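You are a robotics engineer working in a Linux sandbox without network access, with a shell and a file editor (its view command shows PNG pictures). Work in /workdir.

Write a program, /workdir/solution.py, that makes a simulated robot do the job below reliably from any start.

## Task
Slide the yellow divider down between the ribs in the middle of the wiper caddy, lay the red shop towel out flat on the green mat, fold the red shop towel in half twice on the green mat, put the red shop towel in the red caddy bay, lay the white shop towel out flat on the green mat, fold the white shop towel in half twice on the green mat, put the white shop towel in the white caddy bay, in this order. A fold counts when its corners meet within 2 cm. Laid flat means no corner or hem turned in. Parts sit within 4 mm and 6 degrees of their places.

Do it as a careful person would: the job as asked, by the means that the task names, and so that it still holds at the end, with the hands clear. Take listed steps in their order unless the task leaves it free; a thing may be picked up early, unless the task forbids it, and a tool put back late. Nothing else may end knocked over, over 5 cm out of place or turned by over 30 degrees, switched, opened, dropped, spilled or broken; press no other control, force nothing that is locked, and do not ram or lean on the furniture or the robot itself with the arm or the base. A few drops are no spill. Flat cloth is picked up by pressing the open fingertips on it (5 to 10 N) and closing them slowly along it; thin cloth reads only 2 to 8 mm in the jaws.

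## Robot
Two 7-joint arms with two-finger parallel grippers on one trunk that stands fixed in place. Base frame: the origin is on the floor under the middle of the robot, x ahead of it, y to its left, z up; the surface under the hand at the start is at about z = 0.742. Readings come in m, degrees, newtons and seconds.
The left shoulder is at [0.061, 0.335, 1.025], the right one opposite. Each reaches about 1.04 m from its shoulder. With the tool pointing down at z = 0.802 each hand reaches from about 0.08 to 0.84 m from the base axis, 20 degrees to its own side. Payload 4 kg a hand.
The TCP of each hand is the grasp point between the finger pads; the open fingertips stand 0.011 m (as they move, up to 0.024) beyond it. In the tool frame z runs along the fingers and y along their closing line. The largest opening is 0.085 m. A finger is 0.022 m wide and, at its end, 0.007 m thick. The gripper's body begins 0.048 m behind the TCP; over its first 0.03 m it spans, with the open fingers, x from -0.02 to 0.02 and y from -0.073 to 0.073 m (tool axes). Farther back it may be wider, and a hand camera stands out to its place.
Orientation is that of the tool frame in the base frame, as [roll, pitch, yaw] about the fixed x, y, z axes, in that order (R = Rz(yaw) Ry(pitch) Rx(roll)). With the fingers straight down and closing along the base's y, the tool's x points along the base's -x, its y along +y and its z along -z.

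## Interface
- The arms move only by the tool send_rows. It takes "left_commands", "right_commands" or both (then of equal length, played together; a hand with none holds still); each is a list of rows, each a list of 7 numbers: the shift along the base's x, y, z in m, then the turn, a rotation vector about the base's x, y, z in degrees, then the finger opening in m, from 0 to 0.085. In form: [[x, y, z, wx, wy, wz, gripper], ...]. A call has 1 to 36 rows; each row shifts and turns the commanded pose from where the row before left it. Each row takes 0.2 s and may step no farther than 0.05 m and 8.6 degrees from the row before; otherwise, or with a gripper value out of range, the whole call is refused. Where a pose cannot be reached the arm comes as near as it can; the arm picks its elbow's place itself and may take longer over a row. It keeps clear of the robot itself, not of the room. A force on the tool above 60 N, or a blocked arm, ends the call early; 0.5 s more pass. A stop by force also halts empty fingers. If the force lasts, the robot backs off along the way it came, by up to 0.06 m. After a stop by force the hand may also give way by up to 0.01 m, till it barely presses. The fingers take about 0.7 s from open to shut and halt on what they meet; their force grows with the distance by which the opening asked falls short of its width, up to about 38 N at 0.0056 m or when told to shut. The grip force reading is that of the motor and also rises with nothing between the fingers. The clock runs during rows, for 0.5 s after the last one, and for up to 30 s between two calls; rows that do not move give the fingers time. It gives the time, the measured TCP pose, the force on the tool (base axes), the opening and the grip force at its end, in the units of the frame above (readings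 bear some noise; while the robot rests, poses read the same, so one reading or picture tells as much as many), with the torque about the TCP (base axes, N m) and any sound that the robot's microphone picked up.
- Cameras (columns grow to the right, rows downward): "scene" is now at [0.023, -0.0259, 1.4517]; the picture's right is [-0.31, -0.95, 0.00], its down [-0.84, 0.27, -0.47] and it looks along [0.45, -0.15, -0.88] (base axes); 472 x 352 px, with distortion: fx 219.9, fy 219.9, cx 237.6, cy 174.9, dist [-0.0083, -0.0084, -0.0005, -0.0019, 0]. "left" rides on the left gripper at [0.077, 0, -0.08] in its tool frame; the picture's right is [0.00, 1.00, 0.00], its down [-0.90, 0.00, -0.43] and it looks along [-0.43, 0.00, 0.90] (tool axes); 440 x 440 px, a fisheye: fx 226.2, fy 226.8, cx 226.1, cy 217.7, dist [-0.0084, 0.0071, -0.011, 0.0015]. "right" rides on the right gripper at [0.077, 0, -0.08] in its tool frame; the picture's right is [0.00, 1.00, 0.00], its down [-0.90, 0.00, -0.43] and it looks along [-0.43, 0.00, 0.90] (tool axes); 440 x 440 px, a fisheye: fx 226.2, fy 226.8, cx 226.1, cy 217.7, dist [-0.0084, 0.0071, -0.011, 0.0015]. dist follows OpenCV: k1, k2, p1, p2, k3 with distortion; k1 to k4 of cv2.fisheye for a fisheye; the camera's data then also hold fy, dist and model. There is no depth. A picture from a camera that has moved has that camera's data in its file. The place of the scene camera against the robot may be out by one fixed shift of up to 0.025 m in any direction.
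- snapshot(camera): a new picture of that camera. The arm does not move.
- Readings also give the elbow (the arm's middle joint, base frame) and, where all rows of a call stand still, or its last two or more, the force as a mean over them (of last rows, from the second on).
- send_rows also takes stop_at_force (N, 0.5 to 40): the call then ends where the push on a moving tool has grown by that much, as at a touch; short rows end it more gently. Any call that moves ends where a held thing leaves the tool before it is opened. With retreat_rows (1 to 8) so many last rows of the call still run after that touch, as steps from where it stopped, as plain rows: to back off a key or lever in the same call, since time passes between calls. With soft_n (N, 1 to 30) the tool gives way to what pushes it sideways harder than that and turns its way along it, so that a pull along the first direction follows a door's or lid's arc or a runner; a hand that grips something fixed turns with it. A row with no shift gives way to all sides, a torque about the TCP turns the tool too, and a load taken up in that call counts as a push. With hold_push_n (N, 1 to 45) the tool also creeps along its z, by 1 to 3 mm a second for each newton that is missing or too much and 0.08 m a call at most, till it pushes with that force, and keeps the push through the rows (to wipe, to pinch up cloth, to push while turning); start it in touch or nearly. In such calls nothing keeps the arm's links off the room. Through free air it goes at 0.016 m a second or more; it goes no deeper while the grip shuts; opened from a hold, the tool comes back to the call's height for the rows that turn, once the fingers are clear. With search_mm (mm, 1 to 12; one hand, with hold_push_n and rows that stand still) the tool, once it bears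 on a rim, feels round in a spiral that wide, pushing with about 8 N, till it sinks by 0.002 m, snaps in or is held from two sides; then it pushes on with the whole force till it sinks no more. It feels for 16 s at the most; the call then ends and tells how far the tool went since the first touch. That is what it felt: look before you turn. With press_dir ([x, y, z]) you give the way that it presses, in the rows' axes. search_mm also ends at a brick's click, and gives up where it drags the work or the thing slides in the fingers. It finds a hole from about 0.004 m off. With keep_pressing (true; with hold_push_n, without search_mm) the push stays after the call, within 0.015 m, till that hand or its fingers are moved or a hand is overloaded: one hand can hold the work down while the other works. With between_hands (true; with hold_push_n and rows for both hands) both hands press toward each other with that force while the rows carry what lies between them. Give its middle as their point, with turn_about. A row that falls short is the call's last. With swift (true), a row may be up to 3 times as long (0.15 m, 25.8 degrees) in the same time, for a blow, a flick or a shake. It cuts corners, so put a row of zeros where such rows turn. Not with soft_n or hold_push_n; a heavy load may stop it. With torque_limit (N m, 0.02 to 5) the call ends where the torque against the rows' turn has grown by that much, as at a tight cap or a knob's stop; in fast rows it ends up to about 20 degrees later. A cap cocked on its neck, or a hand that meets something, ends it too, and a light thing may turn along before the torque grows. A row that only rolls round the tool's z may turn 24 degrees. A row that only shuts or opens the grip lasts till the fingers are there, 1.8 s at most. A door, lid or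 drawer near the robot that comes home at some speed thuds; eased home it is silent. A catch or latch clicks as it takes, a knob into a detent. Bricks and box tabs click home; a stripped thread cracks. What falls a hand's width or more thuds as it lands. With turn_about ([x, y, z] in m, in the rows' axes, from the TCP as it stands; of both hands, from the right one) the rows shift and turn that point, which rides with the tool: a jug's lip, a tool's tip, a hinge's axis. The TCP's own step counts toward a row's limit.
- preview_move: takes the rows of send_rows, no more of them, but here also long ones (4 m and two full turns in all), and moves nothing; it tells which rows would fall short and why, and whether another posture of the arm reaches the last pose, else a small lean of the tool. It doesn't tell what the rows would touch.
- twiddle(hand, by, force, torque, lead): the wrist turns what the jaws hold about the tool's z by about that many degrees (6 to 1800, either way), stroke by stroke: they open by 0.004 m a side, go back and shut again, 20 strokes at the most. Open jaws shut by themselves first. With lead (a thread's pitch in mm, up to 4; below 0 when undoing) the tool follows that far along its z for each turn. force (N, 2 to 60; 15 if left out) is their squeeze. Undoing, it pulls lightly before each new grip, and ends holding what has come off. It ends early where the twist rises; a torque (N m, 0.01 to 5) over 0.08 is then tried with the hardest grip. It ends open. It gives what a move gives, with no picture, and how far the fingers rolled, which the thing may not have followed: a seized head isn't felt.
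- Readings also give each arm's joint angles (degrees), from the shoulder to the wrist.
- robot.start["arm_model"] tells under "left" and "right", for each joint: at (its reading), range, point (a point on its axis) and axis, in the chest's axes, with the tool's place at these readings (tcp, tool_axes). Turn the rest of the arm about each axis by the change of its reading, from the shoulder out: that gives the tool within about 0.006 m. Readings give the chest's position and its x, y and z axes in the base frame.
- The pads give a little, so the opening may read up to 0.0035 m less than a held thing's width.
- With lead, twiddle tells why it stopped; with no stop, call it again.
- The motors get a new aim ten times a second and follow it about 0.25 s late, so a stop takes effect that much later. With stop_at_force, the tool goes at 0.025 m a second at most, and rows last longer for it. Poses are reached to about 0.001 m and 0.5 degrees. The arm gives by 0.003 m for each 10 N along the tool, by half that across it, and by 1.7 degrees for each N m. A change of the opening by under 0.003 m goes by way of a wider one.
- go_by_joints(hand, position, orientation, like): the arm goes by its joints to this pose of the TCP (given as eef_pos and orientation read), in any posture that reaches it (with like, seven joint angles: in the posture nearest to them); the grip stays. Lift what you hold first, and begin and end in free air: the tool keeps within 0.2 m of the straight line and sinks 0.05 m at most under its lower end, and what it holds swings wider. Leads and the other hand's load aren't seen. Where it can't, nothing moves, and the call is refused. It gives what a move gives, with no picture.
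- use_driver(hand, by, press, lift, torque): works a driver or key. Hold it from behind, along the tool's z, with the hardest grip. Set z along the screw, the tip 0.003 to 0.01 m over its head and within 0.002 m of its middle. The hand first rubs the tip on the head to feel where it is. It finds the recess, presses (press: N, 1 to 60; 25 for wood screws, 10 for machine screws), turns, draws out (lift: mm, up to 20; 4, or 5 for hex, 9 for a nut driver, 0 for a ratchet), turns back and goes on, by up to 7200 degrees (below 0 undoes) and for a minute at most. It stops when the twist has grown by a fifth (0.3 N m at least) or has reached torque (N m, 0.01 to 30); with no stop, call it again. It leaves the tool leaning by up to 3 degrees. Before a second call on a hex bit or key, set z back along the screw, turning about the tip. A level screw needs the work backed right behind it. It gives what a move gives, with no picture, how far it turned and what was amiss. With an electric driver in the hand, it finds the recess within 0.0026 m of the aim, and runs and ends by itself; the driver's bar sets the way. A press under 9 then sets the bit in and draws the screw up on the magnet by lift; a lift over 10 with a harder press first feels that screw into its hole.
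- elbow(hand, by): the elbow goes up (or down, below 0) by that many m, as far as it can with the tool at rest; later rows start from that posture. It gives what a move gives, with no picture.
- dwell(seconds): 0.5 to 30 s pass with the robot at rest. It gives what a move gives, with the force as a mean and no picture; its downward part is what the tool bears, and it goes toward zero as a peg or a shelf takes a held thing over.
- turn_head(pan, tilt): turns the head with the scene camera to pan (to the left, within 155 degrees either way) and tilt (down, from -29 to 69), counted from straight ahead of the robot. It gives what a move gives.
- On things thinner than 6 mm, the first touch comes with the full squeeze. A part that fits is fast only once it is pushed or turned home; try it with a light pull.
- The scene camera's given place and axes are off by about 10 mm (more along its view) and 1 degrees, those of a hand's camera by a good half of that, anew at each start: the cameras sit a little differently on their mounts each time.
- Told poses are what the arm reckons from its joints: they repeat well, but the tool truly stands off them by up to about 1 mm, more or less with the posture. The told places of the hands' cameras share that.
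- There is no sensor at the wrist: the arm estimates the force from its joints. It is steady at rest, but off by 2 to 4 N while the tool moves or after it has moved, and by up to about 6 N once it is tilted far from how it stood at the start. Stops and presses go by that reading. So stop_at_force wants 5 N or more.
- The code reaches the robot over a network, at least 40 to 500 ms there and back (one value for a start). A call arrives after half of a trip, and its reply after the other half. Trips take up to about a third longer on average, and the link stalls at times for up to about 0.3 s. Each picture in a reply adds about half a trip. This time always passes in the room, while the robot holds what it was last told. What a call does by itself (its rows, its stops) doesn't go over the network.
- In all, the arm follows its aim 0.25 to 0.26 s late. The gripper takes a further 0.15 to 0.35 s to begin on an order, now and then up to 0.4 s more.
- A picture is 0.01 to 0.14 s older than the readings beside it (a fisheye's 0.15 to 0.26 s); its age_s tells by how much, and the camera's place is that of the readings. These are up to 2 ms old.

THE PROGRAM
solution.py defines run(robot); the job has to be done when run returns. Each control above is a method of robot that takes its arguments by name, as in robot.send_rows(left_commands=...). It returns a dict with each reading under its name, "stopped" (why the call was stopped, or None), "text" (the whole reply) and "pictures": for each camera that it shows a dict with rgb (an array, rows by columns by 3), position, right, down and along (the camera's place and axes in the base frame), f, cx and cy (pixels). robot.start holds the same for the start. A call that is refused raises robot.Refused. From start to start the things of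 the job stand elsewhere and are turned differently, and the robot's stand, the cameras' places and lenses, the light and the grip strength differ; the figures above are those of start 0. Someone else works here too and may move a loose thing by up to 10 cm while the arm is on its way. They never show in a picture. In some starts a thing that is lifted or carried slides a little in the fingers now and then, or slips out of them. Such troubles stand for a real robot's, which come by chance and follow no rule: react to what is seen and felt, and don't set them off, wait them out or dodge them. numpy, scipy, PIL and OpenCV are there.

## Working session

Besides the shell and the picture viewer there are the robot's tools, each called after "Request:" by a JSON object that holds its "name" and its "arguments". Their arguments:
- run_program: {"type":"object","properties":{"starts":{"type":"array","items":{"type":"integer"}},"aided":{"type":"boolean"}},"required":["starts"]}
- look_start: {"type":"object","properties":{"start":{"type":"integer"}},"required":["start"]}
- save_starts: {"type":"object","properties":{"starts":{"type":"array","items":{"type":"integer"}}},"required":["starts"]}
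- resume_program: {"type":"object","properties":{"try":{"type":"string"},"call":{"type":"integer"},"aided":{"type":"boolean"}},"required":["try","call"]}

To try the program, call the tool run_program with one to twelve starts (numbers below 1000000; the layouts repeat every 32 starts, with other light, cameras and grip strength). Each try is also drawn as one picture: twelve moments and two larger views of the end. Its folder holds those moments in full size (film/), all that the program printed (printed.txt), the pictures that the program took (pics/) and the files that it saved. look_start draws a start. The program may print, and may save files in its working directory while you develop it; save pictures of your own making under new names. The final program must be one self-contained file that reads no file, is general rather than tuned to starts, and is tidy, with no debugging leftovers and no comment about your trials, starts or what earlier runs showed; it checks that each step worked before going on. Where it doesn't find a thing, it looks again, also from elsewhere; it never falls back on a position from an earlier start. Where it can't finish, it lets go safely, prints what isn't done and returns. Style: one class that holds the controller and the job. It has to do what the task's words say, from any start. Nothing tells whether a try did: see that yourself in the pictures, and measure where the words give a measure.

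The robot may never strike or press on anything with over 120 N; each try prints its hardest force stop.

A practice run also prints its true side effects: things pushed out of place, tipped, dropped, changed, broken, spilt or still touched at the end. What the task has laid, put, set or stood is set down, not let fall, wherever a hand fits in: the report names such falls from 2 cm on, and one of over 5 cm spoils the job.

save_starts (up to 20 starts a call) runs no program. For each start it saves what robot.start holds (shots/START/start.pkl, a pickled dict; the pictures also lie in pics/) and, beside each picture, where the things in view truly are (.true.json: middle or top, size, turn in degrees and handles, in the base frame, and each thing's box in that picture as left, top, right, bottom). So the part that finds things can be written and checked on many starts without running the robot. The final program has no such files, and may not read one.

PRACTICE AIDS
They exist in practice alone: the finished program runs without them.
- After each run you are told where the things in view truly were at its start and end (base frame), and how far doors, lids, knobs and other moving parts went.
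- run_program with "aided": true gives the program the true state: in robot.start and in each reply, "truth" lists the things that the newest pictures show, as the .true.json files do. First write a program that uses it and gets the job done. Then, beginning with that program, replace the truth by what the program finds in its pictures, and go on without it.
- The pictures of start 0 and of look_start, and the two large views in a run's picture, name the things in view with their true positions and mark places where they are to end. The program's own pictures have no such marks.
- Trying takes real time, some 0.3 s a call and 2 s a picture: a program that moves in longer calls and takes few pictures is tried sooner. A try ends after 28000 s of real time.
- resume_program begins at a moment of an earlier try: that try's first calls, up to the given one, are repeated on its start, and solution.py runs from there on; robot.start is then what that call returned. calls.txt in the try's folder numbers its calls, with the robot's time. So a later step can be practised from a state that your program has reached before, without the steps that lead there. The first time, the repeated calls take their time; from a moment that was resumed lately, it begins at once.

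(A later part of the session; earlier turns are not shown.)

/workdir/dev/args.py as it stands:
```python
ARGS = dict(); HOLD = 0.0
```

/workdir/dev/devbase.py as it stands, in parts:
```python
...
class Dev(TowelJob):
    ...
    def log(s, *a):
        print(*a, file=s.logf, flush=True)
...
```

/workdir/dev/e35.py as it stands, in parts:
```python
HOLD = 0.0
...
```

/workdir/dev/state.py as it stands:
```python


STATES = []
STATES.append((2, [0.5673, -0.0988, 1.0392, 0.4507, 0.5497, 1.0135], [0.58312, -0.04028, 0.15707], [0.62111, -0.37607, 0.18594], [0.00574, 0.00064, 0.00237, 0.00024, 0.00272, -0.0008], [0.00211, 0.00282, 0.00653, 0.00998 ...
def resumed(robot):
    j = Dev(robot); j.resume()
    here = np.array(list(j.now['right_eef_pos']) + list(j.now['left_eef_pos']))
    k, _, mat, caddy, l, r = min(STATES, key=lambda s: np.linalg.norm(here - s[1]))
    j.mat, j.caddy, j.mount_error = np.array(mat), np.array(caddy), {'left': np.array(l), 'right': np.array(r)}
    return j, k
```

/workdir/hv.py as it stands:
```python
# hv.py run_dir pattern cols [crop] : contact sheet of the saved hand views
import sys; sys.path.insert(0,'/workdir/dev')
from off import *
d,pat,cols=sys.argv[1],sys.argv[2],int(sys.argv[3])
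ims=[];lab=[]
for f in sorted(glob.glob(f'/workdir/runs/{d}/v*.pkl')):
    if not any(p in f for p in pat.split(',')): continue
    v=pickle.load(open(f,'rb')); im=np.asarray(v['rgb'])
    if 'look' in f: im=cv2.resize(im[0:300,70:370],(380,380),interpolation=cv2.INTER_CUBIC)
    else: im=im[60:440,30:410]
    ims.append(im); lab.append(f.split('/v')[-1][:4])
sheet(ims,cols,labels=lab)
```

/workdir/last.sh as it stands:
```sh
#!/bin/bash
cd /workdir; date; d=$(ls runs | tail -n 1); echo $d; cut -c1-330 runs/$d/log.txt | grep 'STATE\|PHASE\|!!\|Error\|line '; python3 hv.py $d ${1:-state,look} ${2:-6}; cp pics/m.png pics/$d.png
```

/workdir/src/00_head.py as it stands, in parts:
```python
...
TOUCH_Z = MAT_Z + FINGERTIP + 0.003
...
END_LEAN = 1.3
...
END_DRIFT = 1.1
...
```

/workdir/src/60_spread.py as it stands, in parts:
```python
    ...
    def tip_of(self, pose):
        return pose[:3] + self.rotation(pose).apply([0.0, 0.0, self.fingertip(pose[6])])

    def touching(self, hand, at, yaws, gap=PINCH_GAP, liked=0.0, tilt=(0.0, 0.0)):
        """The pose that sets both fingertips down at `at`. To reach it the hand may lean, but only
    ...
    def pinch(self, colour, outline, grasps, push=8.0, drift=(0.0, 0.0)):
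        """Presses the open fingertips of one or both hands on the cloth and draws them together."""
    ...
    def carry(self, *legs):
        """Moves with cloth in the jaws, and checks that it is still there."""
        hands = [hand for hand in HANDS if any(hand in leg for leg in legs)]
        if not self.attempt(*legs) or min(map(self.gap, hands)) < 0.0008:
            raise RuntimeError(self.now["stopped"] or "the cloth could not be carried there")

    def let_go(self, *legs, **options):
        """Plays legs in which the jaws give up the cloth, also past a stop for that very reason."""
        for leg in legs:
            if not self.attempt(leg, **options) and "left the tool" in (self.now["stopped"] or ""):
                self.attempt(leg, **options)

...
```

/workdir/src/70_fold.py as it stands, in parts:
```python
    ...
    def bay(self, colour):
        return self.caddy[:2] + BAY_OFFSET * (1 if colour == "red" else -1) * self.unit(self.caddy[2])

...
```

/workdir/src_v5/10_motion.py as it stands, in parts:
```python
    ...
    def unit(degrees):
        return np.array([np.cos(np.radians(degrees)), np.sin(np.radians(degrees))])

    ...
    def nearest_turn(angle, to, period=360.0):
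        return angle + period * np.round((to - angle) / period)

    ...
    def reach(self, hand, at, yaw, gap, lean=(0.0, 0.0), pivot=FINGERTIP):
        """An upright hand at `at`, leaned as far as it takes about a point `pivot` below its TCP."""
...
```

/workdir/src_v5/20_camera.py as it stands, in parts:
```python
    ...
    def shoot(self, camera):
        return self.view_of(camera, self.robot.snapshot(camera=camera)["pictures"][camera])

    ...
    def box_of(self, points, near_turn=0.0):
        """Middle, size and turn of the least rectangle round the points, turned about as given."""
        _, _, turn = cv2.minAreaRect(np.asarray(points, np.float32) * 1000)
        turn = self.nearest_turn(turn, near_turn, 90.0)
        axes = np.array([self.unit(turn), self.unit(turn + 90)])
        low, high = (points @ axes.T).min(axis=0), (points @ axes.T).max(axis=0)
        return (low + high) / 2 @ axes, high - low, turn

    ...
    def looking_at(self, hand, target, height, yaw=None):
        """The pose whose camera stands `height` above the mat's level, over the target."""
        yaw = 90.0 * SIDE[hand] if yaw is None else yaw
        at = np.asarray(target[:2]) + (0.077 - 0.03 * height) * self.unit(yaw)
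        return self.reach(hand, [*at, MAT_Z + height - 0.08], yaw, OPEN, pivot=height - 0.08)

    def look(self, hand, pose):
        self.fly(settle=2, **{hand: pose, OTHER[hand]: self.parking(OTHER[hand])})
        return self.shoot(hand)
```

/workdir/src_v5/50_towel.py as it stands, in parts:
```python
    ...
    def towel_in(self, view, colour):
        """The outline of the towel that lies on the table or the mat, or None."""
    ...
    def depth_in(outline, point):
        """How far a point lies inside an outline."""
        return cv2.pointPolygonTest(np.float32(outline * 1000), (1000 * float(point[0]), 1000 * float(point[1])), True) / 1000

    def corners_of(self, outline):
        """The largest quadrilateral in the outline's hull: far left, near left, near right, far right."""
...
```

View /workdir/pics/m.png

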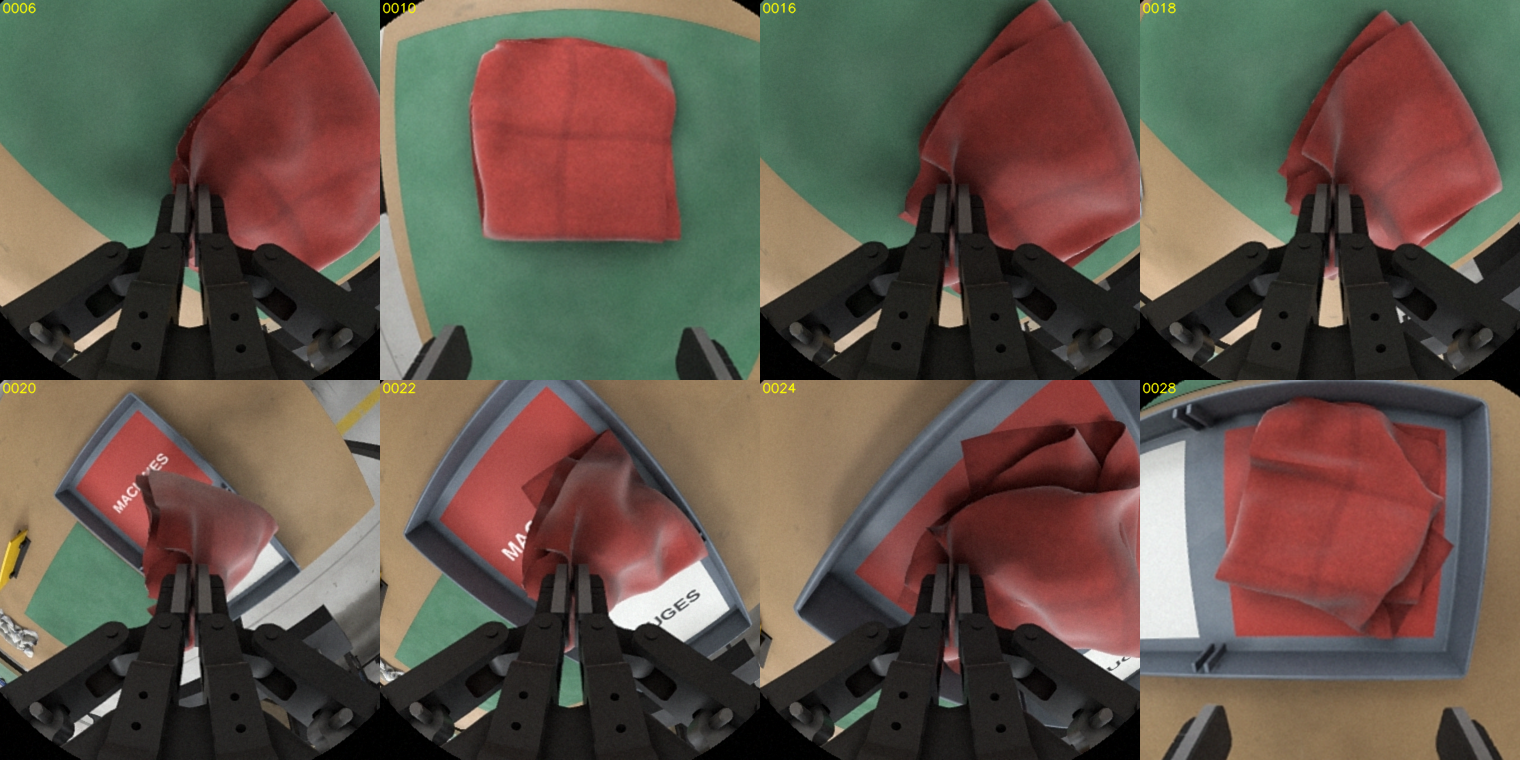

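```bash
cd /workdir && for d in runs/04[3-9]* runs/05* runs/060*; do echo "== $d"; grep -h 'PHASE' $d/log.txt | cut -c1-150 | grep -v 'F1\|sliding\|opened\|swept' | tail -n 7; done; sed -n '/^def spread_of/,$p' runs/050_start2/solution.py | tail -n 60
```

```text
== runs/043_start2
   PHASE F2 red d [  6.  18.  22. 223. 229. 232.] rel [-6 60  1] [  22 -170    2] [-16  50  12] [ 0 58  1] top 0.775 open 0.35
== runs/044_start2
   PHASE F2 red d [ 7. 10. 14. 17. 21. 27.] rel [ 2 -4  1] [ 0 -2 10] [-10  12   8] [ 8 -6  1] top 0.778 open 0.26
== runs/045_start2
   PHASE F2 red d [11. 19. 19. 27. 30. 44.] rel [-1  5  1] [  6 -21   4] [-13  19   3] [ 8 -2  1] top 0.782 open 0.26
== runs/046_start2
   PHASE F2 red d [ 6.  6.  8. 14. 18. 22.] rel [2 0 1] [ 0 -1  7] [-10   6  13] [ 6 -4  2] top 0.778 open 0.26
== runs/047_start0
   PHASE pinched max 286 head [   5.   -1. -280. -271.] out [  2.   0. -21.  -5.] z [ 1.  2. 17.  1.] top 0.762 open 0.46 gap 2.1
   PHASE top max 281 head [   5.   -1. -192. -276.] out [  2.   0. -30.  -2.] z [  1.   2. 133.   2.] top 0.875 open 0.39 gap 2.1
== runs/047_start1
   PHASE in max 42 head [  0.   0. -10. -37.] out [ 0.  4.  8. 17.] z [ 4.  6.  4. 16.] top 0.773 open 0.26 gap 6.9
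   PHASE stowed max 42 head [  0.   0. -10. -37.] out [ 0.  4.  7. 17.] z [ 4.  6.  4. 16.] top 0.766 open 0.28 gap 84.8
   PHASE pinched max 300 head [   5.   -5. -291. -294.] out [  4.   3.  -9. -11.] z [1. 6. 1. 1.] top 0.767 open 0.47 gap 6.9
   PHASE top max 298 head [   5.   -5. -293. -201.] out [  4.   3.  -5. -27.] z [ 1.  6.  1. 80.] top 0.836 open 0.43 gap 2.0
   PHASE laid max 182 head [   5.   -4. -172.  -65.] out [ 4.  3. 42. -3.] z [ 1.  6.  1. 34.] top 0.776 open 0.33 gap 2.0
   PHASE F2 max 181 head [   5.   -4. -171.  -11.] out [ 4.  3. 42.  7.] z [1. 6. 1. 5.] top 0.776 open 0.34 gap 85.1
   PHASE jogged max 175 head [  -1.   -4. -171.  -10.] out [-1. -0. 42.  4.] z [1. 6. 1. 4.] top 0.775 open 0.34 gap 84.8
== runs/047_start14
   PHASE pinched max 302 head [   6.    0. -276. -295.] out [ -2.   1. -33. -22.] z [1. 2. 9. 1.] top 0.763 open 0.47 gap 2.0
   PHASE top max 224 head [   6.    0. -190. -202.] out [ -2.   1. -87. -14.] z [ 1.  2. 24. 82.] top 0.844 open 0.35 gap 2.0
   PHASE laid max 134 head [   6.    0. -106.  -45.] out [ -2.   1. -74.  -4.] z [ 1.  2.  8. 52.] top 0.794 open 0.27 gap 2.0
   PHASE F2 max 135 head [   6.    0. -108.   -6.] out [ -2.   1. -74.  11.] z [1. 2. 8. 3.] top 0.778 open 0.28 gap 85.3
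   PHASE jogged max 132 head [  -0.   -2. -109.   -7.] out [ -2.   1. -75.   9.] z [1. 1. 8. 2.] top 0.777 open 0.28 gap 85.3
== runs/047_start15
   PHASE laid max 67 head [  6.   2. -42. -54.] out [ 2. -7.  8.  0.] z [ 1.  4. 31. 31.] top 0.787 open 0.26 gap 3.6
   PHASE F2 max 32 head [  6.   2. -11. -23.] out [ 2. -5.  8.  7.] z [ 1.  3.  1. 14.] top 0.771 open 0.27 gap 85.3
   PHASE jogged max 29 head [  6.   2. -11. -22.] out [-0. -5.  8.  6.] z [1. 3. 1. 6.] top 0.77 open 0.27 gap 85.3
   PHASE taken max 37 head [  5.  -0. -14. -31.] out [ 3. -3. 11.  8.] z [1. 2. 1. 6.] top 0.775 open 0.23 gap 2.4
   PHASE lined max 44 head [  0.  -3. -25. -44.] out [ 0. -6.  4. -3.] z [1. 2. 1. 5.] top 0.783 open 0.25 gap 2.4
   PHASE in max 52 head [  0.  -5. -28. -52.] out [ 0. -6.  8.  7.] z [3. 4. 3. 4.] top 0.78 open 0.25 gap 2.4
   PHASE stowed max 50 head [  0.  -5. -28. -49.] out [ 0. -6.  9.  9.] z [3. 4. 3. 3.] top 0.772 open 0.27 gap 85.3
== runs/047_start18
== runs/047_start2
   PHASE laid max 89 head [ -0. -14. -38. -77.] out [  2.   4.   7. -41.] z [ 1.  5. 23. 16.] top 0.771 open 0.25 gap 2.0
   PHASE F2 max 31 head [ -0. -13. -11. -19.] out [  2.   6.   7. -14.] z [ 1.  3.  9. 20.] top 0.772 open 0.25 gap 85.1
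   PHASE jogged max 27 head [ -2. -14. -12. -19.] out [  2.   2.   5. -11.] z [ 1.  2.  3. 18.] top 0.771 open 0.25 gap 85.1
   PHASE taken max 32 head [  9.  -4.  -1. -14.] out [-15. -13. -11. -29.] z [ 1.  4.  9. 19.] top 0.778 open 0.22 gap 2.9
   PHASE lined max 39 head [  0. -11.  -8. -34.] out [0. 8. 7. 6.] z [ 1.  4. 11. 19.] top 0.778 open 0.23 gap 2.3
   PHASE in max 38 head [  0.  -8.  -2. -29.] out [  0.  -6.  -6. -23.] z [ 3.  7. 17. 13.] top 0.779 open 0.23 gap 2.3
   PHASE stowed max 38 head [  0.  -8.  -1. -26.] out [  0.  -6.  -6. -26.] z [ 3.  7. 16. 13.] top 0.774 open 0.24 gap 84.8
== runs/047_start21
   PHASE in max 27 head [  0.   3.   2. -10.] out [ 0.  3.  7. 21.] z [ 3.  5.  8. 16.] top 0.784 open 0.26 gap 2.4
   PHASE stowed max 28 head [  0.   3.   2. -11.] out [ 0.  3.  7. 22.] z [ 3.  5.  8. 16.] top 0.777 open 0.27 gap 85.2
   PHASE pinched max 297 head [   8.    2. -271. -289.] out [ -3.   1. -12. -11.] z [1. 3. 1. 1.] top 0.768 open 0.49 gap 2.0
   PHASE top max 282 head [   8.    2. -274. -196.] out [ -3.   1.  -7. -22.] z [  1.   3.  15. 118.] top 0.876 open 0.4 gap 2.0
   PHASE laid max 177 head [   8.    3. -167.  -66.] out [-3.  1. 21. -8.] z [ 1.  3.  1. 44.] top 0.786 open 0.33 gap 2.0
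   PHASE F2 max 177 head [   8.    3. -167.  -13.] out [-3.  1. 21.  5.] z [ 1.  4.  1. 11.] top 0.775 open 0.33 gap 85.2
   PHASE jogged max 172 head [   3.    2. -167.  -12.] out [-3.  1. 21.  2.] z [ 1.  3.  1. 10.] top 0.775 open 0.33 gap 85.2
== runs/047_start23
   PHASE laid max 80 head [  5.   3. -47. -69.] out [ 1. -2.  3. -1.] z [ 1.  3. 42. 32.] top 0.784 open 0.26 gap 3.2
   PHASE F2 max 30 head [  5.   2. -11. -21.] out [ 1. -1. 12. 12.] z [ 1.  4.  4. 12.] top 0.771 open 0.27 gap 84.8
   PHASE jogged max 26 head [  2.   2. -12. -20.] out [-3. -4.  8.  9.] z [1. 5. 2. 4.] top 0.77 open 0.26 gap 85.3
   PHASE taken max 26 head [  3.   3. -11. -19.] out [-6. -7.  5.  6.] z [1. 5. 2. 4.] top 0.774 open 0.24 gap 2.8
   PHASE lined max 33 head [  0.  -5. -17. -27.] out [ 0. -2. 14. 19.] z [1. 5. 5. 6.] top 0.779 open 0.25 gap 2.8
   PHASE in max 35 head [  0.  -7. -23. -34.] out [  0. -10.   3.   5.] z [3. 7. 6. 8.] top 0.779 open 0.25 gap 2.8
   PHASE stowed max 34 head [  0.  -6. -22. -33.] out [ 0. -9.  3.  4.] z [3. 8. 6. 8.] top 0.775 open 0.27 gap 85.3
== runs/047_start3
   PHASE F2 max 191 head [   6.    1.  -63. -181.] out [  1.   2. -35.  40.] z [ 1.  1. 37.  1.] top 0.779 open 0.33 gap 85.3
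   PHASE jogged max 191 head [   5.    0.  -62. -181.] out [ -2.  -1. -35.  40.] z [ 1.  1. 38.  1.] top 0.78 open 0.33 gap 84.8
   PHASE pinched max 287 head [   6.    1. -281. -259.] out [-14.   1. -26. -10.] z [ 2.  6. 12.  1.] top 0.766 open 0.46 gap 2.0
   PHASE top max 277 head [   6.    0. -186. -271.] out [-14.   1.  -6. -12.] z [ 2.  6. 98.  4.] top 0.866 open 0.4 gap 2.0
   PHASE laid max 230 head [   6.    1.  -85. -224.] out [-14.   1.   5.  -4.] z [ 2.  6. 17.  2.] top 0.782 open 0.34 gap 2.0
   PHASE F2 max 231 head [   6.    1.  -88. -225.] out [-13.   1.   5.  -4.] z [2. 6. 4. 1.] top 0.783 open 0.35 gap 85.3
   PHASE jogged max 226 head [   1.    0.  -89. -225.] out [-15.  -3.   4.  -4.] z [2. 5. 4. 1.] top 0.784 open 0.34 gap 84.8
== runs/047_start6
   PHASE pinched max 296 head [  13.   -1. -283. -276.] out [ -3.   2. -12.  -6.] z [ 1.  4. 16. 19.] top 0.77 open 0.48 gap 2.0
   PHASE top max 237 head [  13.   -1. -199. -190.] out [ -3.   2. -19. -93.] z [  1.   4. 107.  41.] top 0.869 open 0.34 gap 2.0
   PHASE laid max 151 head [  13.   -0.  -31. -107.] out [ -3.   4. -15. -91.] z [ 1.  4.  5. 29.] top 0.781 open 0.27 gap 2.0
   PHASE F2 max 153 head [  13.   -0.   -7. -108.] out [ -3.   4. -25. -93.] z [ 1.  4. 21. 23.] top 0.782 open 0.27 gap 85.0
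   PHASE jogged max 146 head [  -4.   -6.   -2. -111.] out [ -1.   5. -26. -95.] z [ 1.  4. 27. 23.] top 0.782 open 0.27 gap 85.0
== runs/047_start8
   PHASE F2 max 251 head [   6.   -0.  -36. -244.] out [ -5.   2. -14. -28.] z [ 1.  4. 35. 23.] top 0.783 open 0.33 gap 85.1
   PHASE jogged max 248 head [   1.   -1.  -36. -244.] out [ -5.   1. -14. -28.] z [ 1.  4. 36. 23.] top 0.783 open 0.33 gap 85.1
   PHASE pinched max 281 head [   1.   -1. -279. -270.] out [ 2. -4. -8. -5.] z [1. 2. 1. 1.] top 0.762 open 0.46 gap 1.9
   PHASE top max 277 head [   1.   -1. -183. -275.] out [ 2. -4. -1. -9.] z [ 1.  2. 75.  1.] top 0.835 open 0.41 gap 1.9
   PHASE laid max 238 head [   1.   -1.  -73. -235.] out [  2.  -4.   6. -18.] z [ 1.  2. 24. 19.] top 0.779 open 0.33 gap 1.9
   PHASE F2 max 237 head [   1.   -1.  -70. -234.] out [  2.  -4.   4. -17.] z [ 1.  2. 17. 20.] top 0.778 open 0.33 gap 85.1
   PHASE jogged max 233 head [  -3.   -3.  -71. -234.] out [ -1.  -6.   4. -17.] z [ 1.  8. 16. 20.] top 0.778 open 0.33 gap 85.1
== runs/047_start9
   PHASE pinched max 285 head [   2.    4. -276. -280.] out [  2.   1. -15. -10.] z [ 1.  1. 28. 14.] top 0.77 open 0.48 gap 1.9
   PHASE top max 295 head [   2.    4. -197. -291.] out [  2.   1. -31.  -2.] z [  1.   1. 112.  11.] top 0.868 open 0.42 gap 1.9
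   PHASE laid max 190 head [   3.    4.  -63. -181.] out [  2.   1. -13.  44.] z [ 1.  1. 45.  1.] top 0.787 open 0.35 gap 1.9
   PHASE F2 max 189 head [   3.    4.   -6. -179.] out [ 2.  1. -8. 45.] z [1. 1. 3. 1.] top 0.774 open 0.35 gap 85.2
   PHASE jogged max 187 head [   1.    2.   -6. -179.] out [ 1.  0. -8. 45.] z [1. 1. 4. 1.] top 0.774 open 0.35 gap 85.2
== runs/048_start2
== runs/049_start2
== runs/050_start2
   PHASE smoothed max 12 head [ 9.  6. -0. 12.] out [-2.  3. -4. -2.] z [1. 1. 7. 9.] top 0.772 open 0.25 gap 85.1
   PHASE taken max 29 head [-1. -4. -7. -2.] out [ -0. -10.  -6.  -9.] z [ 1.  1. 29. 24.] top 0.782 open 0.23 gap 6.5
   PHASE lifted max 30 head [ 0. -3. -4.  1.] out [ 0. -9. -4. -7.] z [33. 34. 62. 57.] top 0.816 open 0.22 gap 6.5
   PHASE hung max 32 head [  0.  -3. -10.  -1.] out [  0.  -9. -12.  -8.] z [278. 264. 295. 287.] top 1.038 open 0.13 gap 6.5
   PHASE half max 32 head [ 0. -6. -9. -1.] out [  0. -12. -10.  -8.] z [124. 113. 145. 136.] top 0.89 open 0.15 gap 6.5
   PHASE in max 44 head [  0. -13. -15.  -9.] out [ 0. 10. 10.  9.] z [ 3. 11. 43. 35.] top 0.789 open 0.21 gap 6.5
   PHASE stowed max 24 head [ 0. -8. -4. 10.] out [ 0.  6. 14.  8.] z [ 3.  5. 22. 15.] top 0.782 open 0.21 gap 85.1
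== runs/051_start2
   PHASE F2 max 42 head [  3.  -1. -11.  25.] out [ -4.   1.   6. -12.] z [ 1.  1. 16.  3.] top 0.786 open 0.27 gap 85.1
   PHASE taken max 36 head [  1. -23. -16. -10.] out [ -5. -20. -12. -38.] z [ 1.  1.  9. 11.] top 0.782 open 0.25 gap 1.6
   PHASE lifted max 60 head [  0. -15. -29. -19.] out [  0.  -8. -10. -39.] z [ 1. 12. 33. 43.] top 0.787 open 0.26 gap 1.6
   PHASE hung max 278 head [  0.  12. -58. -52.] out [   0.  -37.  -86. -112.] z [  5.  15. 252. 254.] top 1.002 open 0.15 gap 1.6
   PHASE half max 116 head [ 0. 10. -8. -0.] out [  0. -37. -38. -64.] z [  3.  13.  93. 100.] top 0.849 open 0.22 gap 1.6
   PHASE in max 57 head [ 0.  6. 29. 44.] out [  0. -36.  16. -14.] z [ 3. 10. 14. 21.] top 0.796 open 0.26 gap 1.6
   PHASE stowed max 66 head [ 0.  8. 34. 50.] out [  0. -36.  24.  -6.] z [ 3. 11.  3. 16.] top 0.796 open 0.27 gap 85.1
== runs/052_start2
   PHASE F2 red d [37. 37. 40. 55. 55. 76.] rel [ 12 -37   1] [-30  27   5] [-6 -5  1] [24 16  1] top 0.776 open 0.27
== runs/053_start2
   PHASE pinched max 269 head [   3.    2. -266. -266.] out [-2.  3. -4.  3.] z [1. 1. 0. 5.] top 0.762 open 0.46 gap 2.3
   PHASE top max 228 head [   1.   -0. -218. -219.] out [-0.  5. -6.  1.] z [ 1.  1. 55. 60.] top 0.819 open 0.4 gap 2.3
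   PHASE laid max 46 head [ 10.   8. -35. -33.] out [ 2.  6. -5.  2.] z [ 1.  2.  7. 13.] top 0.769 open 0.2 gap 2.3
   PHASE qfree max 46 head [ 10.   8. -35. -33.] out [ 2.  6. -5.  2.] z [ 1.  2.  7. 13.] top 0.775 open 0.21 gap 2.3
   PHASE F2 max 50 head [ 22.  21. -28.   6.] out [-0.  3.  2. 14.] z [1. 1. 5. 4.] top 0.777 open 0.22 gap 85.1
== runs/054_start2
   PHASE pinched max 287 head [  -1.   -2. -288. -273.] out [-8. -4. -1.  7.] z [ 1.  1.  1. 10.] top 0.766 open 0.48 gap 1.6
   PHASE top max 288 head [  -1.   -2. -286. -223.] out [ -8.  -3. -33.   3.] z [ 1.  1. 33. 59.] top 0.809 open 0.42 gap 1.6
   PHASE laid max 54 head [ -1.  -0. -50. -22.] out [ -3.   3. -16.   2.] z [ 1.  2.  6. 25.] top 0.771 open 0.26 gap 1.6
   PHASE F2 max 55 head [ -0.  -0. -49. -17.] out [  2.   7. -17.   8.] z [1. 2. 4. 4.] top 0.77 open 0.26 gap 84.8
== runs/055_start2
   PHASE pinched max 258 head [  -4.   -6. -261. -261.] out [-14. -10.   1.   3.] z [1. 1. 1. 3.] top 0.771 open 0.44 gap 2.9 3.6
   PHASE top max 217 head [  -4.   -6. -214. -215.] out [-14. -10.  -2.   1.] z [ 1.  1. 48. 51.] top 0.816 open 0.38 gap 2.3 3.6
   PHASE laid max 40 head [ -1.  -1. -37. -36.] out [-16. -12.  -3.  -1.] z [ 1.  1.  9. 13.] top 0.78 open 0.26 gap 2.3 3.6
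   PHASE F2 max 37 head [ -1.  -1. -32. -16.] out [-16. -12.  -3.   1.] z [ 1.  1. 17. 17.] top 0.769 open 0.26 gap 85.1 85.1
== runs/056_start2
   PHASE pinched max 259 head [  -1.   -3. -259. -260.] out [-12.  -7.  -5.   2.] z [1. 1. 1. 4.] top 0.769 open 0.45 gap 2.3 2.3
   PHASE top max 176 head [   3.    2. -156. -157.] out [-5. -0.  1.  8.] z [ 1.  1. 71. 74.] top 0.838 open 0.33 gap 2.3 2.3
   PHASE laid max 51 head [  5.   9. -41. -41.] out [-5. -2. -6.  1.] z [ 1.  2.  9. 12.] top 0.778 open 0.25 gap 2.3 2.3
   PHASE F2 max 25 head [16. 19. -2.  8.] out [-5. -1. -3. -1.] z [ 1.  2. 16. 11.] top 0.78 open 0.24 gap 85.1 85.1
== runs/057_start2
   PHASE waited red d [ 5. 11. 13. 14. 24. 25.] rel [-2  6  1] [  0 -12  16] [ 2 -2 11] [2 9 2] top 0.78 open 0.24
   PHASE pressed red d [ 5.  6.  7.  9. 13. 15.] rel [-3  4  0] [ 2 -8  1] [ 1 -2  1] [1 7 1] top 0.78 open 0.24
   PHASE lifted red d [ 5. 11. 12. 12. 22. 24.] rel [-3  5  1] [  0 -12  15] [ 1 -2  8] [1 8 2] top 0.78 open 0.24
   PHASE pressed red d [ 6.  6.  6.  9. 12. 15.] rel [-3  3  0] [ 2 -7  5] [ 1 -2  1] [1 7 1] top 0.78 open 0.24
   PHASE lifted red d [ 5. 11. 12. 15. 25. 25.] rel [-3  4  1] [ 1 -8 22] [ 1 -3  8] [1 7 2] top 0.78 open 0.24
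   PHASE pressed red d [ 5.  7.  8. 18. 22. 24.] rel [-3  4  0] [  1 -12  15] [2 0 1] [1 8 1] top 0.78 open 0.24
   PHASE lifted red d [ 5.  9. 10. 14. 22. 24.] rel [-3  5  1] [  1 -12  15] [ 1 -1  7] [1 8 2] top 0.78 open 0.24
== runs/058_start2
   PHASE pinched max 261 head [  -0.   -1. -260. -261.] out [-9. -5. -6.  3.] z [1. 1. 1. 3.] top 0.769 open 0.46 gap 9.2 2.9
   PHASE top max 175 head [   3.    2. -154. -156.] out [-4. -0. -2.  6.] z [ 1.  1. 71. 73.] top 0.835 open 0.31 gap 9.2 2.9
   PHASE laid max 42 head [  3.   4. -35. -35.] out [-4. -1. -6.  2.] z [ 1.  2. 14. 17.] top 0.786 open 0.24 gap 8.8 2.9
   PHASE F2 max 17 head [ 5.  6. 10. 17.] out [-4. -1. -0.  5.] z [ 1.  2. 17.  8.] top 0.765 open 0.27 gap 85.1 85.1
== runs/059_start2
   PHASE F2 max 17 head [-14. -13.  -9.  -2.] out [-10.  -7.  -6.  -1.] z [ 1.  2. 17.  8.] top 0.765 open 0.27 gap 85.1 85.1
   PHASE crimped max 6 head [-21. -22. -21. -23.] out [-14. -11.  -8.  -8.] z [0. 1. 2. 1.] top 0.764 open 0.26 gap 85.1 10.8
   PHASE eased max 18 head [-15. -16.  -2. -13.] out [-11.  -8.   1.  -4.] z [0. 1. 0. 1.] top 0.764 open 0.27 gap 85.1 40.3
   PHASE up max 16 head [-15. -16.  -4. -10.] out [-10.  -6.  -2.  -2.] z [ 1.  1. 10.  2.] top 0.764 open 0.27 gap 85.1 40.0
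   PHASE F2 max 16 head [-15. -16.  -4. -10.] out [-10.  -6.  -2.  -2.] z [ 1.  1. 10.  2.] top 0.764 open 0.27 gap 85.1 85.1
== runs/060_start2
   PHASE F2 max 17 head [-14. -13.  -9.  -2.] out [-10.  -7.  -6.  -1.] z [ 1.  2. 17.  8.] top 0.765 open 0.27 gap 85.1 85.1
   PHASE taken max 7 head [-32. -33. -26. -28.] out [-26. -24. -24. -24.] z [0. 1. 1. 1.] top 0.769 open 0.25 gap 85.1 2.0
def spread_of(j):
    a = np.array(j.T(j.colour + ' shop towel')['own_corners'])
    return sorted(1000 * np.linalg.norm(p - q) for p, q in itertools.combinations(a, 2))
def _phase(j, tag, shoot=True):
    if shoot: j.shoot('right')
    t = j.T(j.colour + ' shop towel'); a = np.array(t['own_corners'])
    still, way = j.frame
    if tag == 'F1':
        u = (a[:, :2] - still) @ j.unit(way); left = u > u.mean()
        j.order = sorted(range(4), key=lambda i: (not left[i], a[i, 2] * (1 if left[i] else -1)))
    a = a[j.order]
    if tag in ('lifted', 'hung', 'half', 'in', 'stowed'): still, way = a[0, :2], 90.0
    u, v = 1000 * (a[:, :2] - still) @ j.unit(way), 1000 * (a[:, :2] - still) @ j.unit(way - 90)
    d = spread_of(j)
    j.log('   PHASE', tag, 'max %.0f' % (d[1] if tag == 'F1' else d[-1]), 'head', u.round(), 'out', v.round(), 'z', (1000 * a[:, 2] - 742).round(), 'top', t['top_z'], 'open', t['lies_open'], 'gap %.1f' % (1000 * j.gap('right')))
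Dev.phase = _phase
G = globals()
def run(robot):
    j, k = resumed(robot)
    j.colour = colour = 'red'
    G.update(ARGS)
    try:
        o = j.towel_in(j.shoot('right'), colour)
        c = j.corners_of(o); j.frame = c[0], j.bearing(c[0] - c[3]); j.phase('F1', False)
        o = j.fold_again(colour, o)
        j.stow(colour, o)
    except Exception:
        j.log(traceback.format_exc())
ARGS = dict()
```

```bash
cd /workdir && tail -n 32 runs/061_start2/calls.txt | cut -c1-120; cut -c1-200 runs/061_start2/log.txt | head -40; cat dev/mock.py; cat dev/zz.py
```

```text
134 317.4 s send_rows
135 320.9 s send_rows
136 324.3 s send_rows
137 324.4 s snapshot
138 324.5 s snapshot
139 329.2 s send_rows
140 331.4 s send_rows
141 334.6 s send_rows
142 335.5 s send_rows
143 335.6 s snapshot
144 337.2 s send_rows
145 338.8 s send_rows
146 343.5 s send_rows
147 343.6 s snapshot
148 348.4 s send_rows
149 350.6 s send_rows
150 353.8 s send_rows
151 354.7 s send_rows
152 357.5 s send_rows
153 357.6 s snapshot
154 359.2 s send_rows
155 359.2 s snapshot
156 366.8 s send_rows
157 366.9 s snapshot
158 370.5 s send_rows
159 370.6 s snapshot
160 373.8 s send_rows
161 373.9 s snapshot
162 375.4 s send_rows
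163 377.2 s send_rows
164 382.1 s send_rows
165 382.2 s snapshot
[1] shoot right run
   PHASE F2 max 17 head [-14. -13.  -9.  -2.] out [-10.  -7.  -6.  -1.] z [ 1.  2. 17.  8.] top 0.765 open 0.27 gap 85.1 85.1
[2] t=329.2 fly<corner_pinch | l20 [0.4498, 0.55, 1.0113] F=[0.0, 0.4, -2.1] gap=85.1 g=0.1 j7=122 | r20 [0.5772, 0.0832, 0.7959] F=[0.1, -2.3, -2.2] gap=46.4 g=0.2 j7=-69
[3] t=331.4 corner_pinch<tidy | r8 [0.5978, 0.1048, 0.7672] F=[-0.8, -0.1, -1.0] gap=46.4 g=0.1 j7=-73
[4] t=334.6 squeeze2<corner_pinch | r13 [0.5868, 0.0936, 0.7686] F=[1.8, 1.7, 8.3] gap=2.3 g=41.5 j7=-70
[5] t=335.5 let_go<squeeze2 | r2 [0.5856, 0.0924, 0.7687] F=[0.0, 2.7, 5.5] gap=2.3 g=42.0 j7=-70
[6] shoot right _phase_taken
   PHASE taken max 7 head [-31. -31. -30. -29.] out [-25. -23. -28. -30.] z [0. 1. 1. 1.] top 0.766 open 0.25 gap 85.1 2.3
[7] t=337.2 let_go<tidy | r5 [0.5922, 0.0988, 0.7678] F=[-1.7, -1.2, -1.4] gap=30.4 g=0.4 j7=-72
[8] t=338.8 let_go<tidy | r5 [0.5919, 0.0982, 0.8067] F=[0.9, 0.9, -4.0] gap=30.4 g=0.1 j7=-72
[9] t=343.5 fly<look | l21 [0.4496, 0.5499, 1.0114] F=[1.1, -0.7, -1.4] gap=85.1 g=0.0 j7=122 | r21 [0.5491, -0.0239, 0.8806] F=[0.0, -0.8, -1.5] gap=85.1 g=0.0 j7=61
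[10] shoot right look_F2
   PHASE F2 max 14 head [-20. -18. -10. -11.] out [-14.  -9.  -6.  -9.] z [1. 1. 6. 1.] top 0.765 open 0.27 gap 85.1 85.1
[11] t=348.4 fly<corner_pinch | l20 [0.4496, 0.5499, 1.0114] F=[-0.7, 0.4, -3.2] gap=85.1 g=0.1 j7=122 | r20 [0.5737, 0.0736, 0.7948] F=[-0.8, -2.2, -1.6] gap=46.4 g=0.1 j7=-68
[12] t=350.6 corner_pinch<stow2 | r8 [0.5947, 0.0941, 0.767] F=[-1.0, 0.6, -1.1] gap=46.4 g=0.5 j7=-72
[13] t=353.8 squeeze2<corner_pinch | r13 [0.5836, 0.0837, 0.769] F=[4.0, 1.8, 7.6] gap=4.9 g=6.5 j7=-68
[14] t=354.7 let_go<squeeze2 | r2 [0.5828, 0.0827, 0.7692] F=[1.1, 2.2, 4.5] gap=4.3 g=5.1 j7=-69
[15] t=357.5 squeeze2<corner_pinch | r4 [0.5827, 0.0828, 0.7703] F=[-2.0, -0.1, -3.2] gap=2.3 g=25.6 j7=-69
[16] shoot right _phase_taken
   PHASE taken max 17 head [-23. -26. -24. -10.] out [-22. -25. -21. -24.] z [ 0.  1. 11.  1.] top 0.769 open 0.24 gap 85.1 2.3
[17] t=359.2 carry<stow2 | r4 [0.5758, 0.0761, 0.8012] F=[0.0, -0.2, -3.1] gap=2.3 g=25.4 j7=-68
[18] shoot right _phase_lifted
   PHASE lifted max 37 head [  0.  -5. -10.   9.] out [  0. -25.  -8. -22.] z [ 1. 13. 36. 16.] top 0.8 open 0.24 gap 85.1 2.3
[19] t=366.8 carry<stow2 | r35 [0.659, -0.439, 1.0193] F=[-0.9, -0.3, -2.2] gap=2.3 g=25.8 j7=-22
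[20] shoot right _phase_hung
   PHASE hung max 209 head [  0.  -4. -16.   6.] out [  0. -62. -45. -60.] z [ 54. 236. 257. 237.] top 1.017 open 0.15 gap 85.1 2.3
[21] t=370.5 carry<stow2 | r15 [0.7048, -0.393, 0.8695] F=[-0.1, -1.1, -3.4] gap=2.3 g=25.3 j7=-25
[22] shoot right _phase_half
   PHASE half max 109 head [ 0. 15.  4. 25.] out [  0. -52. -34. -50.] z [  3.  83. 106.  86.] top 0.867 open 0.19 gap 85.1 2.3
[23] t=373.8 carry<stow2 | r13 [0.763, -0.3338, 0.7751] F=[-0.1, -0.5, -0.8] gap=2.3 g=26.1 j7=-35
[24] shoot right _phase_in
   PHASE in max 99 head [ 0. 44. 71. 91.] out [  0. -72. -30. -38.] z [ 3.  2. 11.  5.] top 0.8 open 0.23 gap 85.1 2.3
[25] t=375.4 let_go<stow2 | r5 [0.7716, -0.3262, 0.7754] F=[-0.5, -0.9, -1.4] gap=30.4 g=0.1 j7=-37
[26] t=377.2 let_go<stow2 | r6 [0.7707, -0.3263, 0.8296] F=[0.0, 0.2, -4.3] gap=30.4 g=0.0 j7=-37
[27] t=382.1 fly<look | l21 [0.4496, 0.5499, 1.0114] F=[-0.8, -0.3, -1.3] gap=85.1 g=0.0 j7=122 | r21 [0.7214, -0.4463, 0.8826] F=[-0.3, 0.0, -2.7] gap=85.1 g=0.0 j7=105
[28] shoot right look
   PHASE stowed max 91 head [ 0. 42. 72. 90.] out [  0. -75. -17. -14.] z [ 3.  4. 12.  4.] top 0.781 open 0.27 gap 85.1 85.1
"""Smoke test: python3 dev/mock.py view.pkl  (plays solution.py against a robot that follows its rows and always shows that picture)"""
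import sys, pickle, os, copy, numpy as np
from scipy.spatial.transform import Rotation as R
v = pickle.load(open(sys.argv[1], 'rb'))
class Mock:
    class Refused(Exception): pass
    def __init__(s):
        s.now = copy.deepcopy(v['now']); s.now.update(text='', stopped=None, truth=list(v['truth'].values())); s.start = s.reply()
    def reply(s, **k): return dict(copy.deepcopy(s.now), **k)
    def send_rows(s, **k):
        for h in ('left', 'right'):
            rows = k.get(h + '_commands', [])
            assert len(rows) <= 36
            for r in rows:
                assert np.linalg.norm(r[:3]) <= 0.05 and np.linalg.norm(r[3:6]) <= 8.6 and 0 <= r[6] <= 0.085, r
                s.now[h + '_eef_pos'] = list(np.add(s.now[h + '_eef_pos'], r[:3]))
                s.now[h + '_orientation'] = list((R.from_rotvec(r[3:6], degrees=True) * R.from_euler('xyz', s.now[h + '_orientation'], degrees=True)).as_euler('xyz', degrees=True))
                s.now[h + '_finger_gap'] = max(r[6], 0.003); s.now[h + '_grasp_force'] = 30.0 if r[6] < 0.004 else 0.0
        s.now['t'] += 0.5 + 0.2 * max(len(k.get(h + '_commands', [])) for h in ('left', 'right'))
        return s.reply()
    def snapshot(s, camera): return s.reply(pictures={camera: {k: v[k] for k in ('rgb', 'position', 'right', 'down', 'along', 'f', 'fy', 'cx', 'cy', 'dist', 'model')}})
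    def dwell(s, **k): return s.reply()
    def go_by_joints(s, hand, position, orientation, like):
        s.now[hand + '_eef_pos'], s.now[hand + '_orientation'] = position, orientation
        return s.reply()
ns = {}; src = open('/workdir/solution.py').read(); os.makedirs('/tmp/mock', exist_ok=True); os.chdir('/tmp/mock')
exec(compile(src, 'solution.py', 'exec'), ns)
m = Mock(); ns['run'](m); print('mock time', round(m.now['t'] - v['now']['t']))
if os.path.exists('log.txt'): os.system("grep -A12 Traceback log.txt | cut -c1-160; grep -c PHASE log.txt; rm -f *")
import sys; sys.path.insert(0,'/workdir/dev')
from off import *
d,pat=sys.argv[1],sys.argv[2]; half=int(sys.argv[3]) if len(sys.argv)>3 else 45
ims=[];lab=[]
for f in sorted(glob.glob(f'/workdir/runs/{d}/v*.pkl')):
    if not any(p in f for p in pat.split(',')): continue
    j,v=loadv(f)[:2]
    t=min((t for n,t in v['truth'].items() if 'towel' in n), key=lambda t:np.linalg.norm(np.mean(t['own_corners'],axis=0)[:2]-v['position'][:2]))
    c=np.array(t['own_corners']); px=j.project(v,c)
    m=np.round(px.mean(axis=0)).astype(int); im=np.asarray(v['rgb']).astype(np.float32)
    im=np.pad(im,((half,half),(half,half),(0,0)))[m[1]:m[1]+2*half,m[0]:m[0]+2*half]
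    k=480/(2*half); im=np.clip(cv2.resize(im,(480,480),interpolation=cv2.INTER_CUBIC)*1.35,0,255).astype(np.uint8)
    for p in px: cv2.circle(im,tuple(np.round((p-m+half+0.5)*k).astype(int).tolist()),3,(255,255,0),1)
    ims.append(im); lab.append(f.split('/v')[-1][:4])
sheet(ims,min(4,len(ims)),labels=lab)
```

```bash
cd /workdir && cat > dev/e38.py <<'EOF'
def stow3(j, colour, outline, aside=0.05, gap=0.046, beyond=0.006, push=11.0, tilt=0.0, slant=15.0):
    middle, size, way = j.box_of(outline, j.mat[2])
    out, left = j.unit(way), j.unit(way + 90)
    edge = middle + size[0] / 2 * out + (size[1] / 2 - aside) * left
    edge = edge + j.depth_in(outline, edge) * out
    grasp = j.touching('right', edge - (gap / 2 - beyond) * out, [way - 270], gap, tilt=END_LEAN * out)
    j.pinch(colour, outline, {'right': grasp}, push, {'right': -END_DRIFT * (gap / 2 - 0.003) * out})
    j.phase('taken')
    start = j.tip_of(j.aim['right'])[:2]
    grip = np.array([(start - middle) @ out, (start - middle) @ left])
    j.log('   PHASE grip', grip, size, way)
    heading = j.nearest_turn(j.caddy[2], 90.0, 90)
    place = j.bay(colour) + grip @ [j.unit(heading), j.unit(heading + 90)]
    def pose(at, way, height, tilt, gap=HOLD):
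        return {"right": j.reach("right", [*at, TOUCH_Z + height], way - 270, gap, tilt * j.unit(way))}
    def over_bay(ahead, *rest):
        return pose(place + ahead * j.unit(heading + slant), heading, *rest)
    j.carry({**pose(start - 0.005 * out, way, 0.04, 0), "step": 0.012})
    j.phase('lifted')
    j.carry({**pose(start - 0.04 * out, way, 0.12, 0), "step": 0.02},
               {**pose(start - 0.07 * out, way, 0.2, 0), "step": 0.02},
               {**over_bay(-0.1, 0.21, 0), "step": 0.025}, {"rows": 3})
    j.phase('hung')
    j.carry({**over_bay(-0.095, 0.13, 0), "step": 0.015}, {**over_bay(-0.055, 0.085, tilt), "step": 0.012})
    j.phase('half')
    j.carry({**over_bay(-0.015, 0.03, tilt), "step": 0.012}, {**over_bay(0.0, 0.006, 0), "step": 0.008})
    j.phase('in')
    end = place + 0.012 * j.unit(heading)
    j.let_go({**pose(end, heading, 0.006, 0, 0.03), "rows": 5, "ramp": True}, {**pose(end, heading, 0.06, 0, 0.03), "step": 0.01})
    j.look("right", j.looking_at("right", j.bay(colour), 0.22))
    j.phase('stowed', False)

def run(robot):
    j, k = resumed(robot)
    j.colour = colour = 'red'
    try:
        o = j.towel_in(j.shoot('right'), colour)
        c = j.corners_of(o); j.frame = c[0], 90.0; j.order = [0, 3, 1, 2]; j.phase('F2', False)
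        stow3(j, colour, o, **ARGS)
    except Exception:
        j.log(traceback.format_exc())
EOF
./mk.sh dev/state.py dev/phase.py dev/ph2.py dev/e35.py dev/e37.py dev/e38.py dev/args.py && python3 dev/mock.py runs/061_start2/v0010*.pkl
```

```text
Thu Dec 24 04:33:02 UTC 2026
8
mock time 32
```

Request:
{"name": "resume_program", "arguments": {"try": "061_start2", "call": 147, "aided": true}}

```text
start 2: the program ran to its end; ended at 378 s after 19 calls; force stops 0; side effects: none; picture: runs/062_start2/film.png
truly, at the start (base frame, m): yellow divider middle [0.848, -0.038, 0.774], turned -89.0 degrees; red shop towel middle [0.525, 0.362, 0.754], its own corners [[0.45, 0.425, 0.747], [0.475, 0.34, 0.766], [0.622, 0.301, 0.741], [0.58, 0.447, 0.741]], 27% lying open; green mat top [0.583, -0.04, 0.742], turned -90.0 degrees; red caddy bay top [0.72, -0.375, 0.744], turned -90.0 degrees; white shop towel middle [0.758, 0.326, 0.751], its own corners [[0.697, 0.214, 0.742], [0.844, 0.247, 0.741], [0.828, 0.402, 0.74], [0.708, 0.394, 0.759]], 33% lying open; white caddy bay top [0.52, -0.375, 0.744], turned -90.0 degrees; wiper caddy middle [0.62, -0.375, 0.762], turned -90.0 degrees
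truly, at the end (base frame, m): yellow divider middle [0.848, -0.038, 0.774], turned -89.0 degrees; red shop towel middle [0.738, -0.404, 0.757], its own corners [[0.731, -0.387, 0.75], [0.664, -0.316, 0.754], [0.655, -0.322, 0.75], [0.702, -0.416, 0.744]], 26% lying open; green mat top [0.583, -0.04, 0.742], turned -90.0 degrees; red caddy bay top [0.72, -0.375, 0.744], turned -90.0 degrees; white shop towel middle [0.758, 0.326, 0.751], its own corners [[0.701, 0.207, 0.741], [0.844, 0.247, 0.741], [0.828, 0.402, 0.74], [0.707, 0.394, 0.76]], 34% lying open; white caddy bay top [0.52, -0.375, 0.744], turned -90.0 degrees; wiper caddy middle [0.62, -0.375, 0.762], turned -90.0 degrees
```

```bash
cd /workdir && ./last.sh phase,look 3
```

```text
062_start2
   PHASE F2 max 14 head [-10.  -8.  -0.  -1.] out [-8. -3.  0. -3.] z [1. 1. 6. 1.] top 0.765 open 0.27 gap 85.1 85.1
   PHASE taken max 36 head [-7. -3. -9. -2.] out [ -8.  -5. -16. -34.] z [ 1.  1. 22. 23.] top 0.775 open 0.25 gap 85.1 6.5
   PHASE grip [0.0308 0.0297] [0.1626 0.1593] 0.25388625264167786
   PHASE lifted max 60 head [ 0.  4. -2.  4.] out [  0.   2. -14. -26.] z [ 1.  1. 51. 54.] top 0.8 open 0.25 gap 85.1 2.3
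   PHASE hung max 222 head [  0. -11. -24. -33.] out [  0. -18. -23. -33.] z [  3.   6. 220. 220.] top 0.968 open 0.13 gap 85.1 2.3
   PHASE half max 106 head [  0. -23.   5.  -5.] out [  0. -32. -51. -61.] z [ 17.  16. 103. 104.] top 0.852 open 0.18 gap 85.1 2.3
   PHASE in max 89 head [  0. -28.  51.  41.] out [  0. -30. -64. -74.] z [ 8.  2. 24. 25.] top 0.805 open 0.24 gap 85.1 2.3
   PHASE stowed max 107 head [  0. -29.  71.  65.] out [  0. -29. -67. -76.] z [ 8.  2. 12.  8.] top 0.802 open 0.26 gap 85.1 84.8
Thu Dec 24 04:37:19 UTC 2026
```

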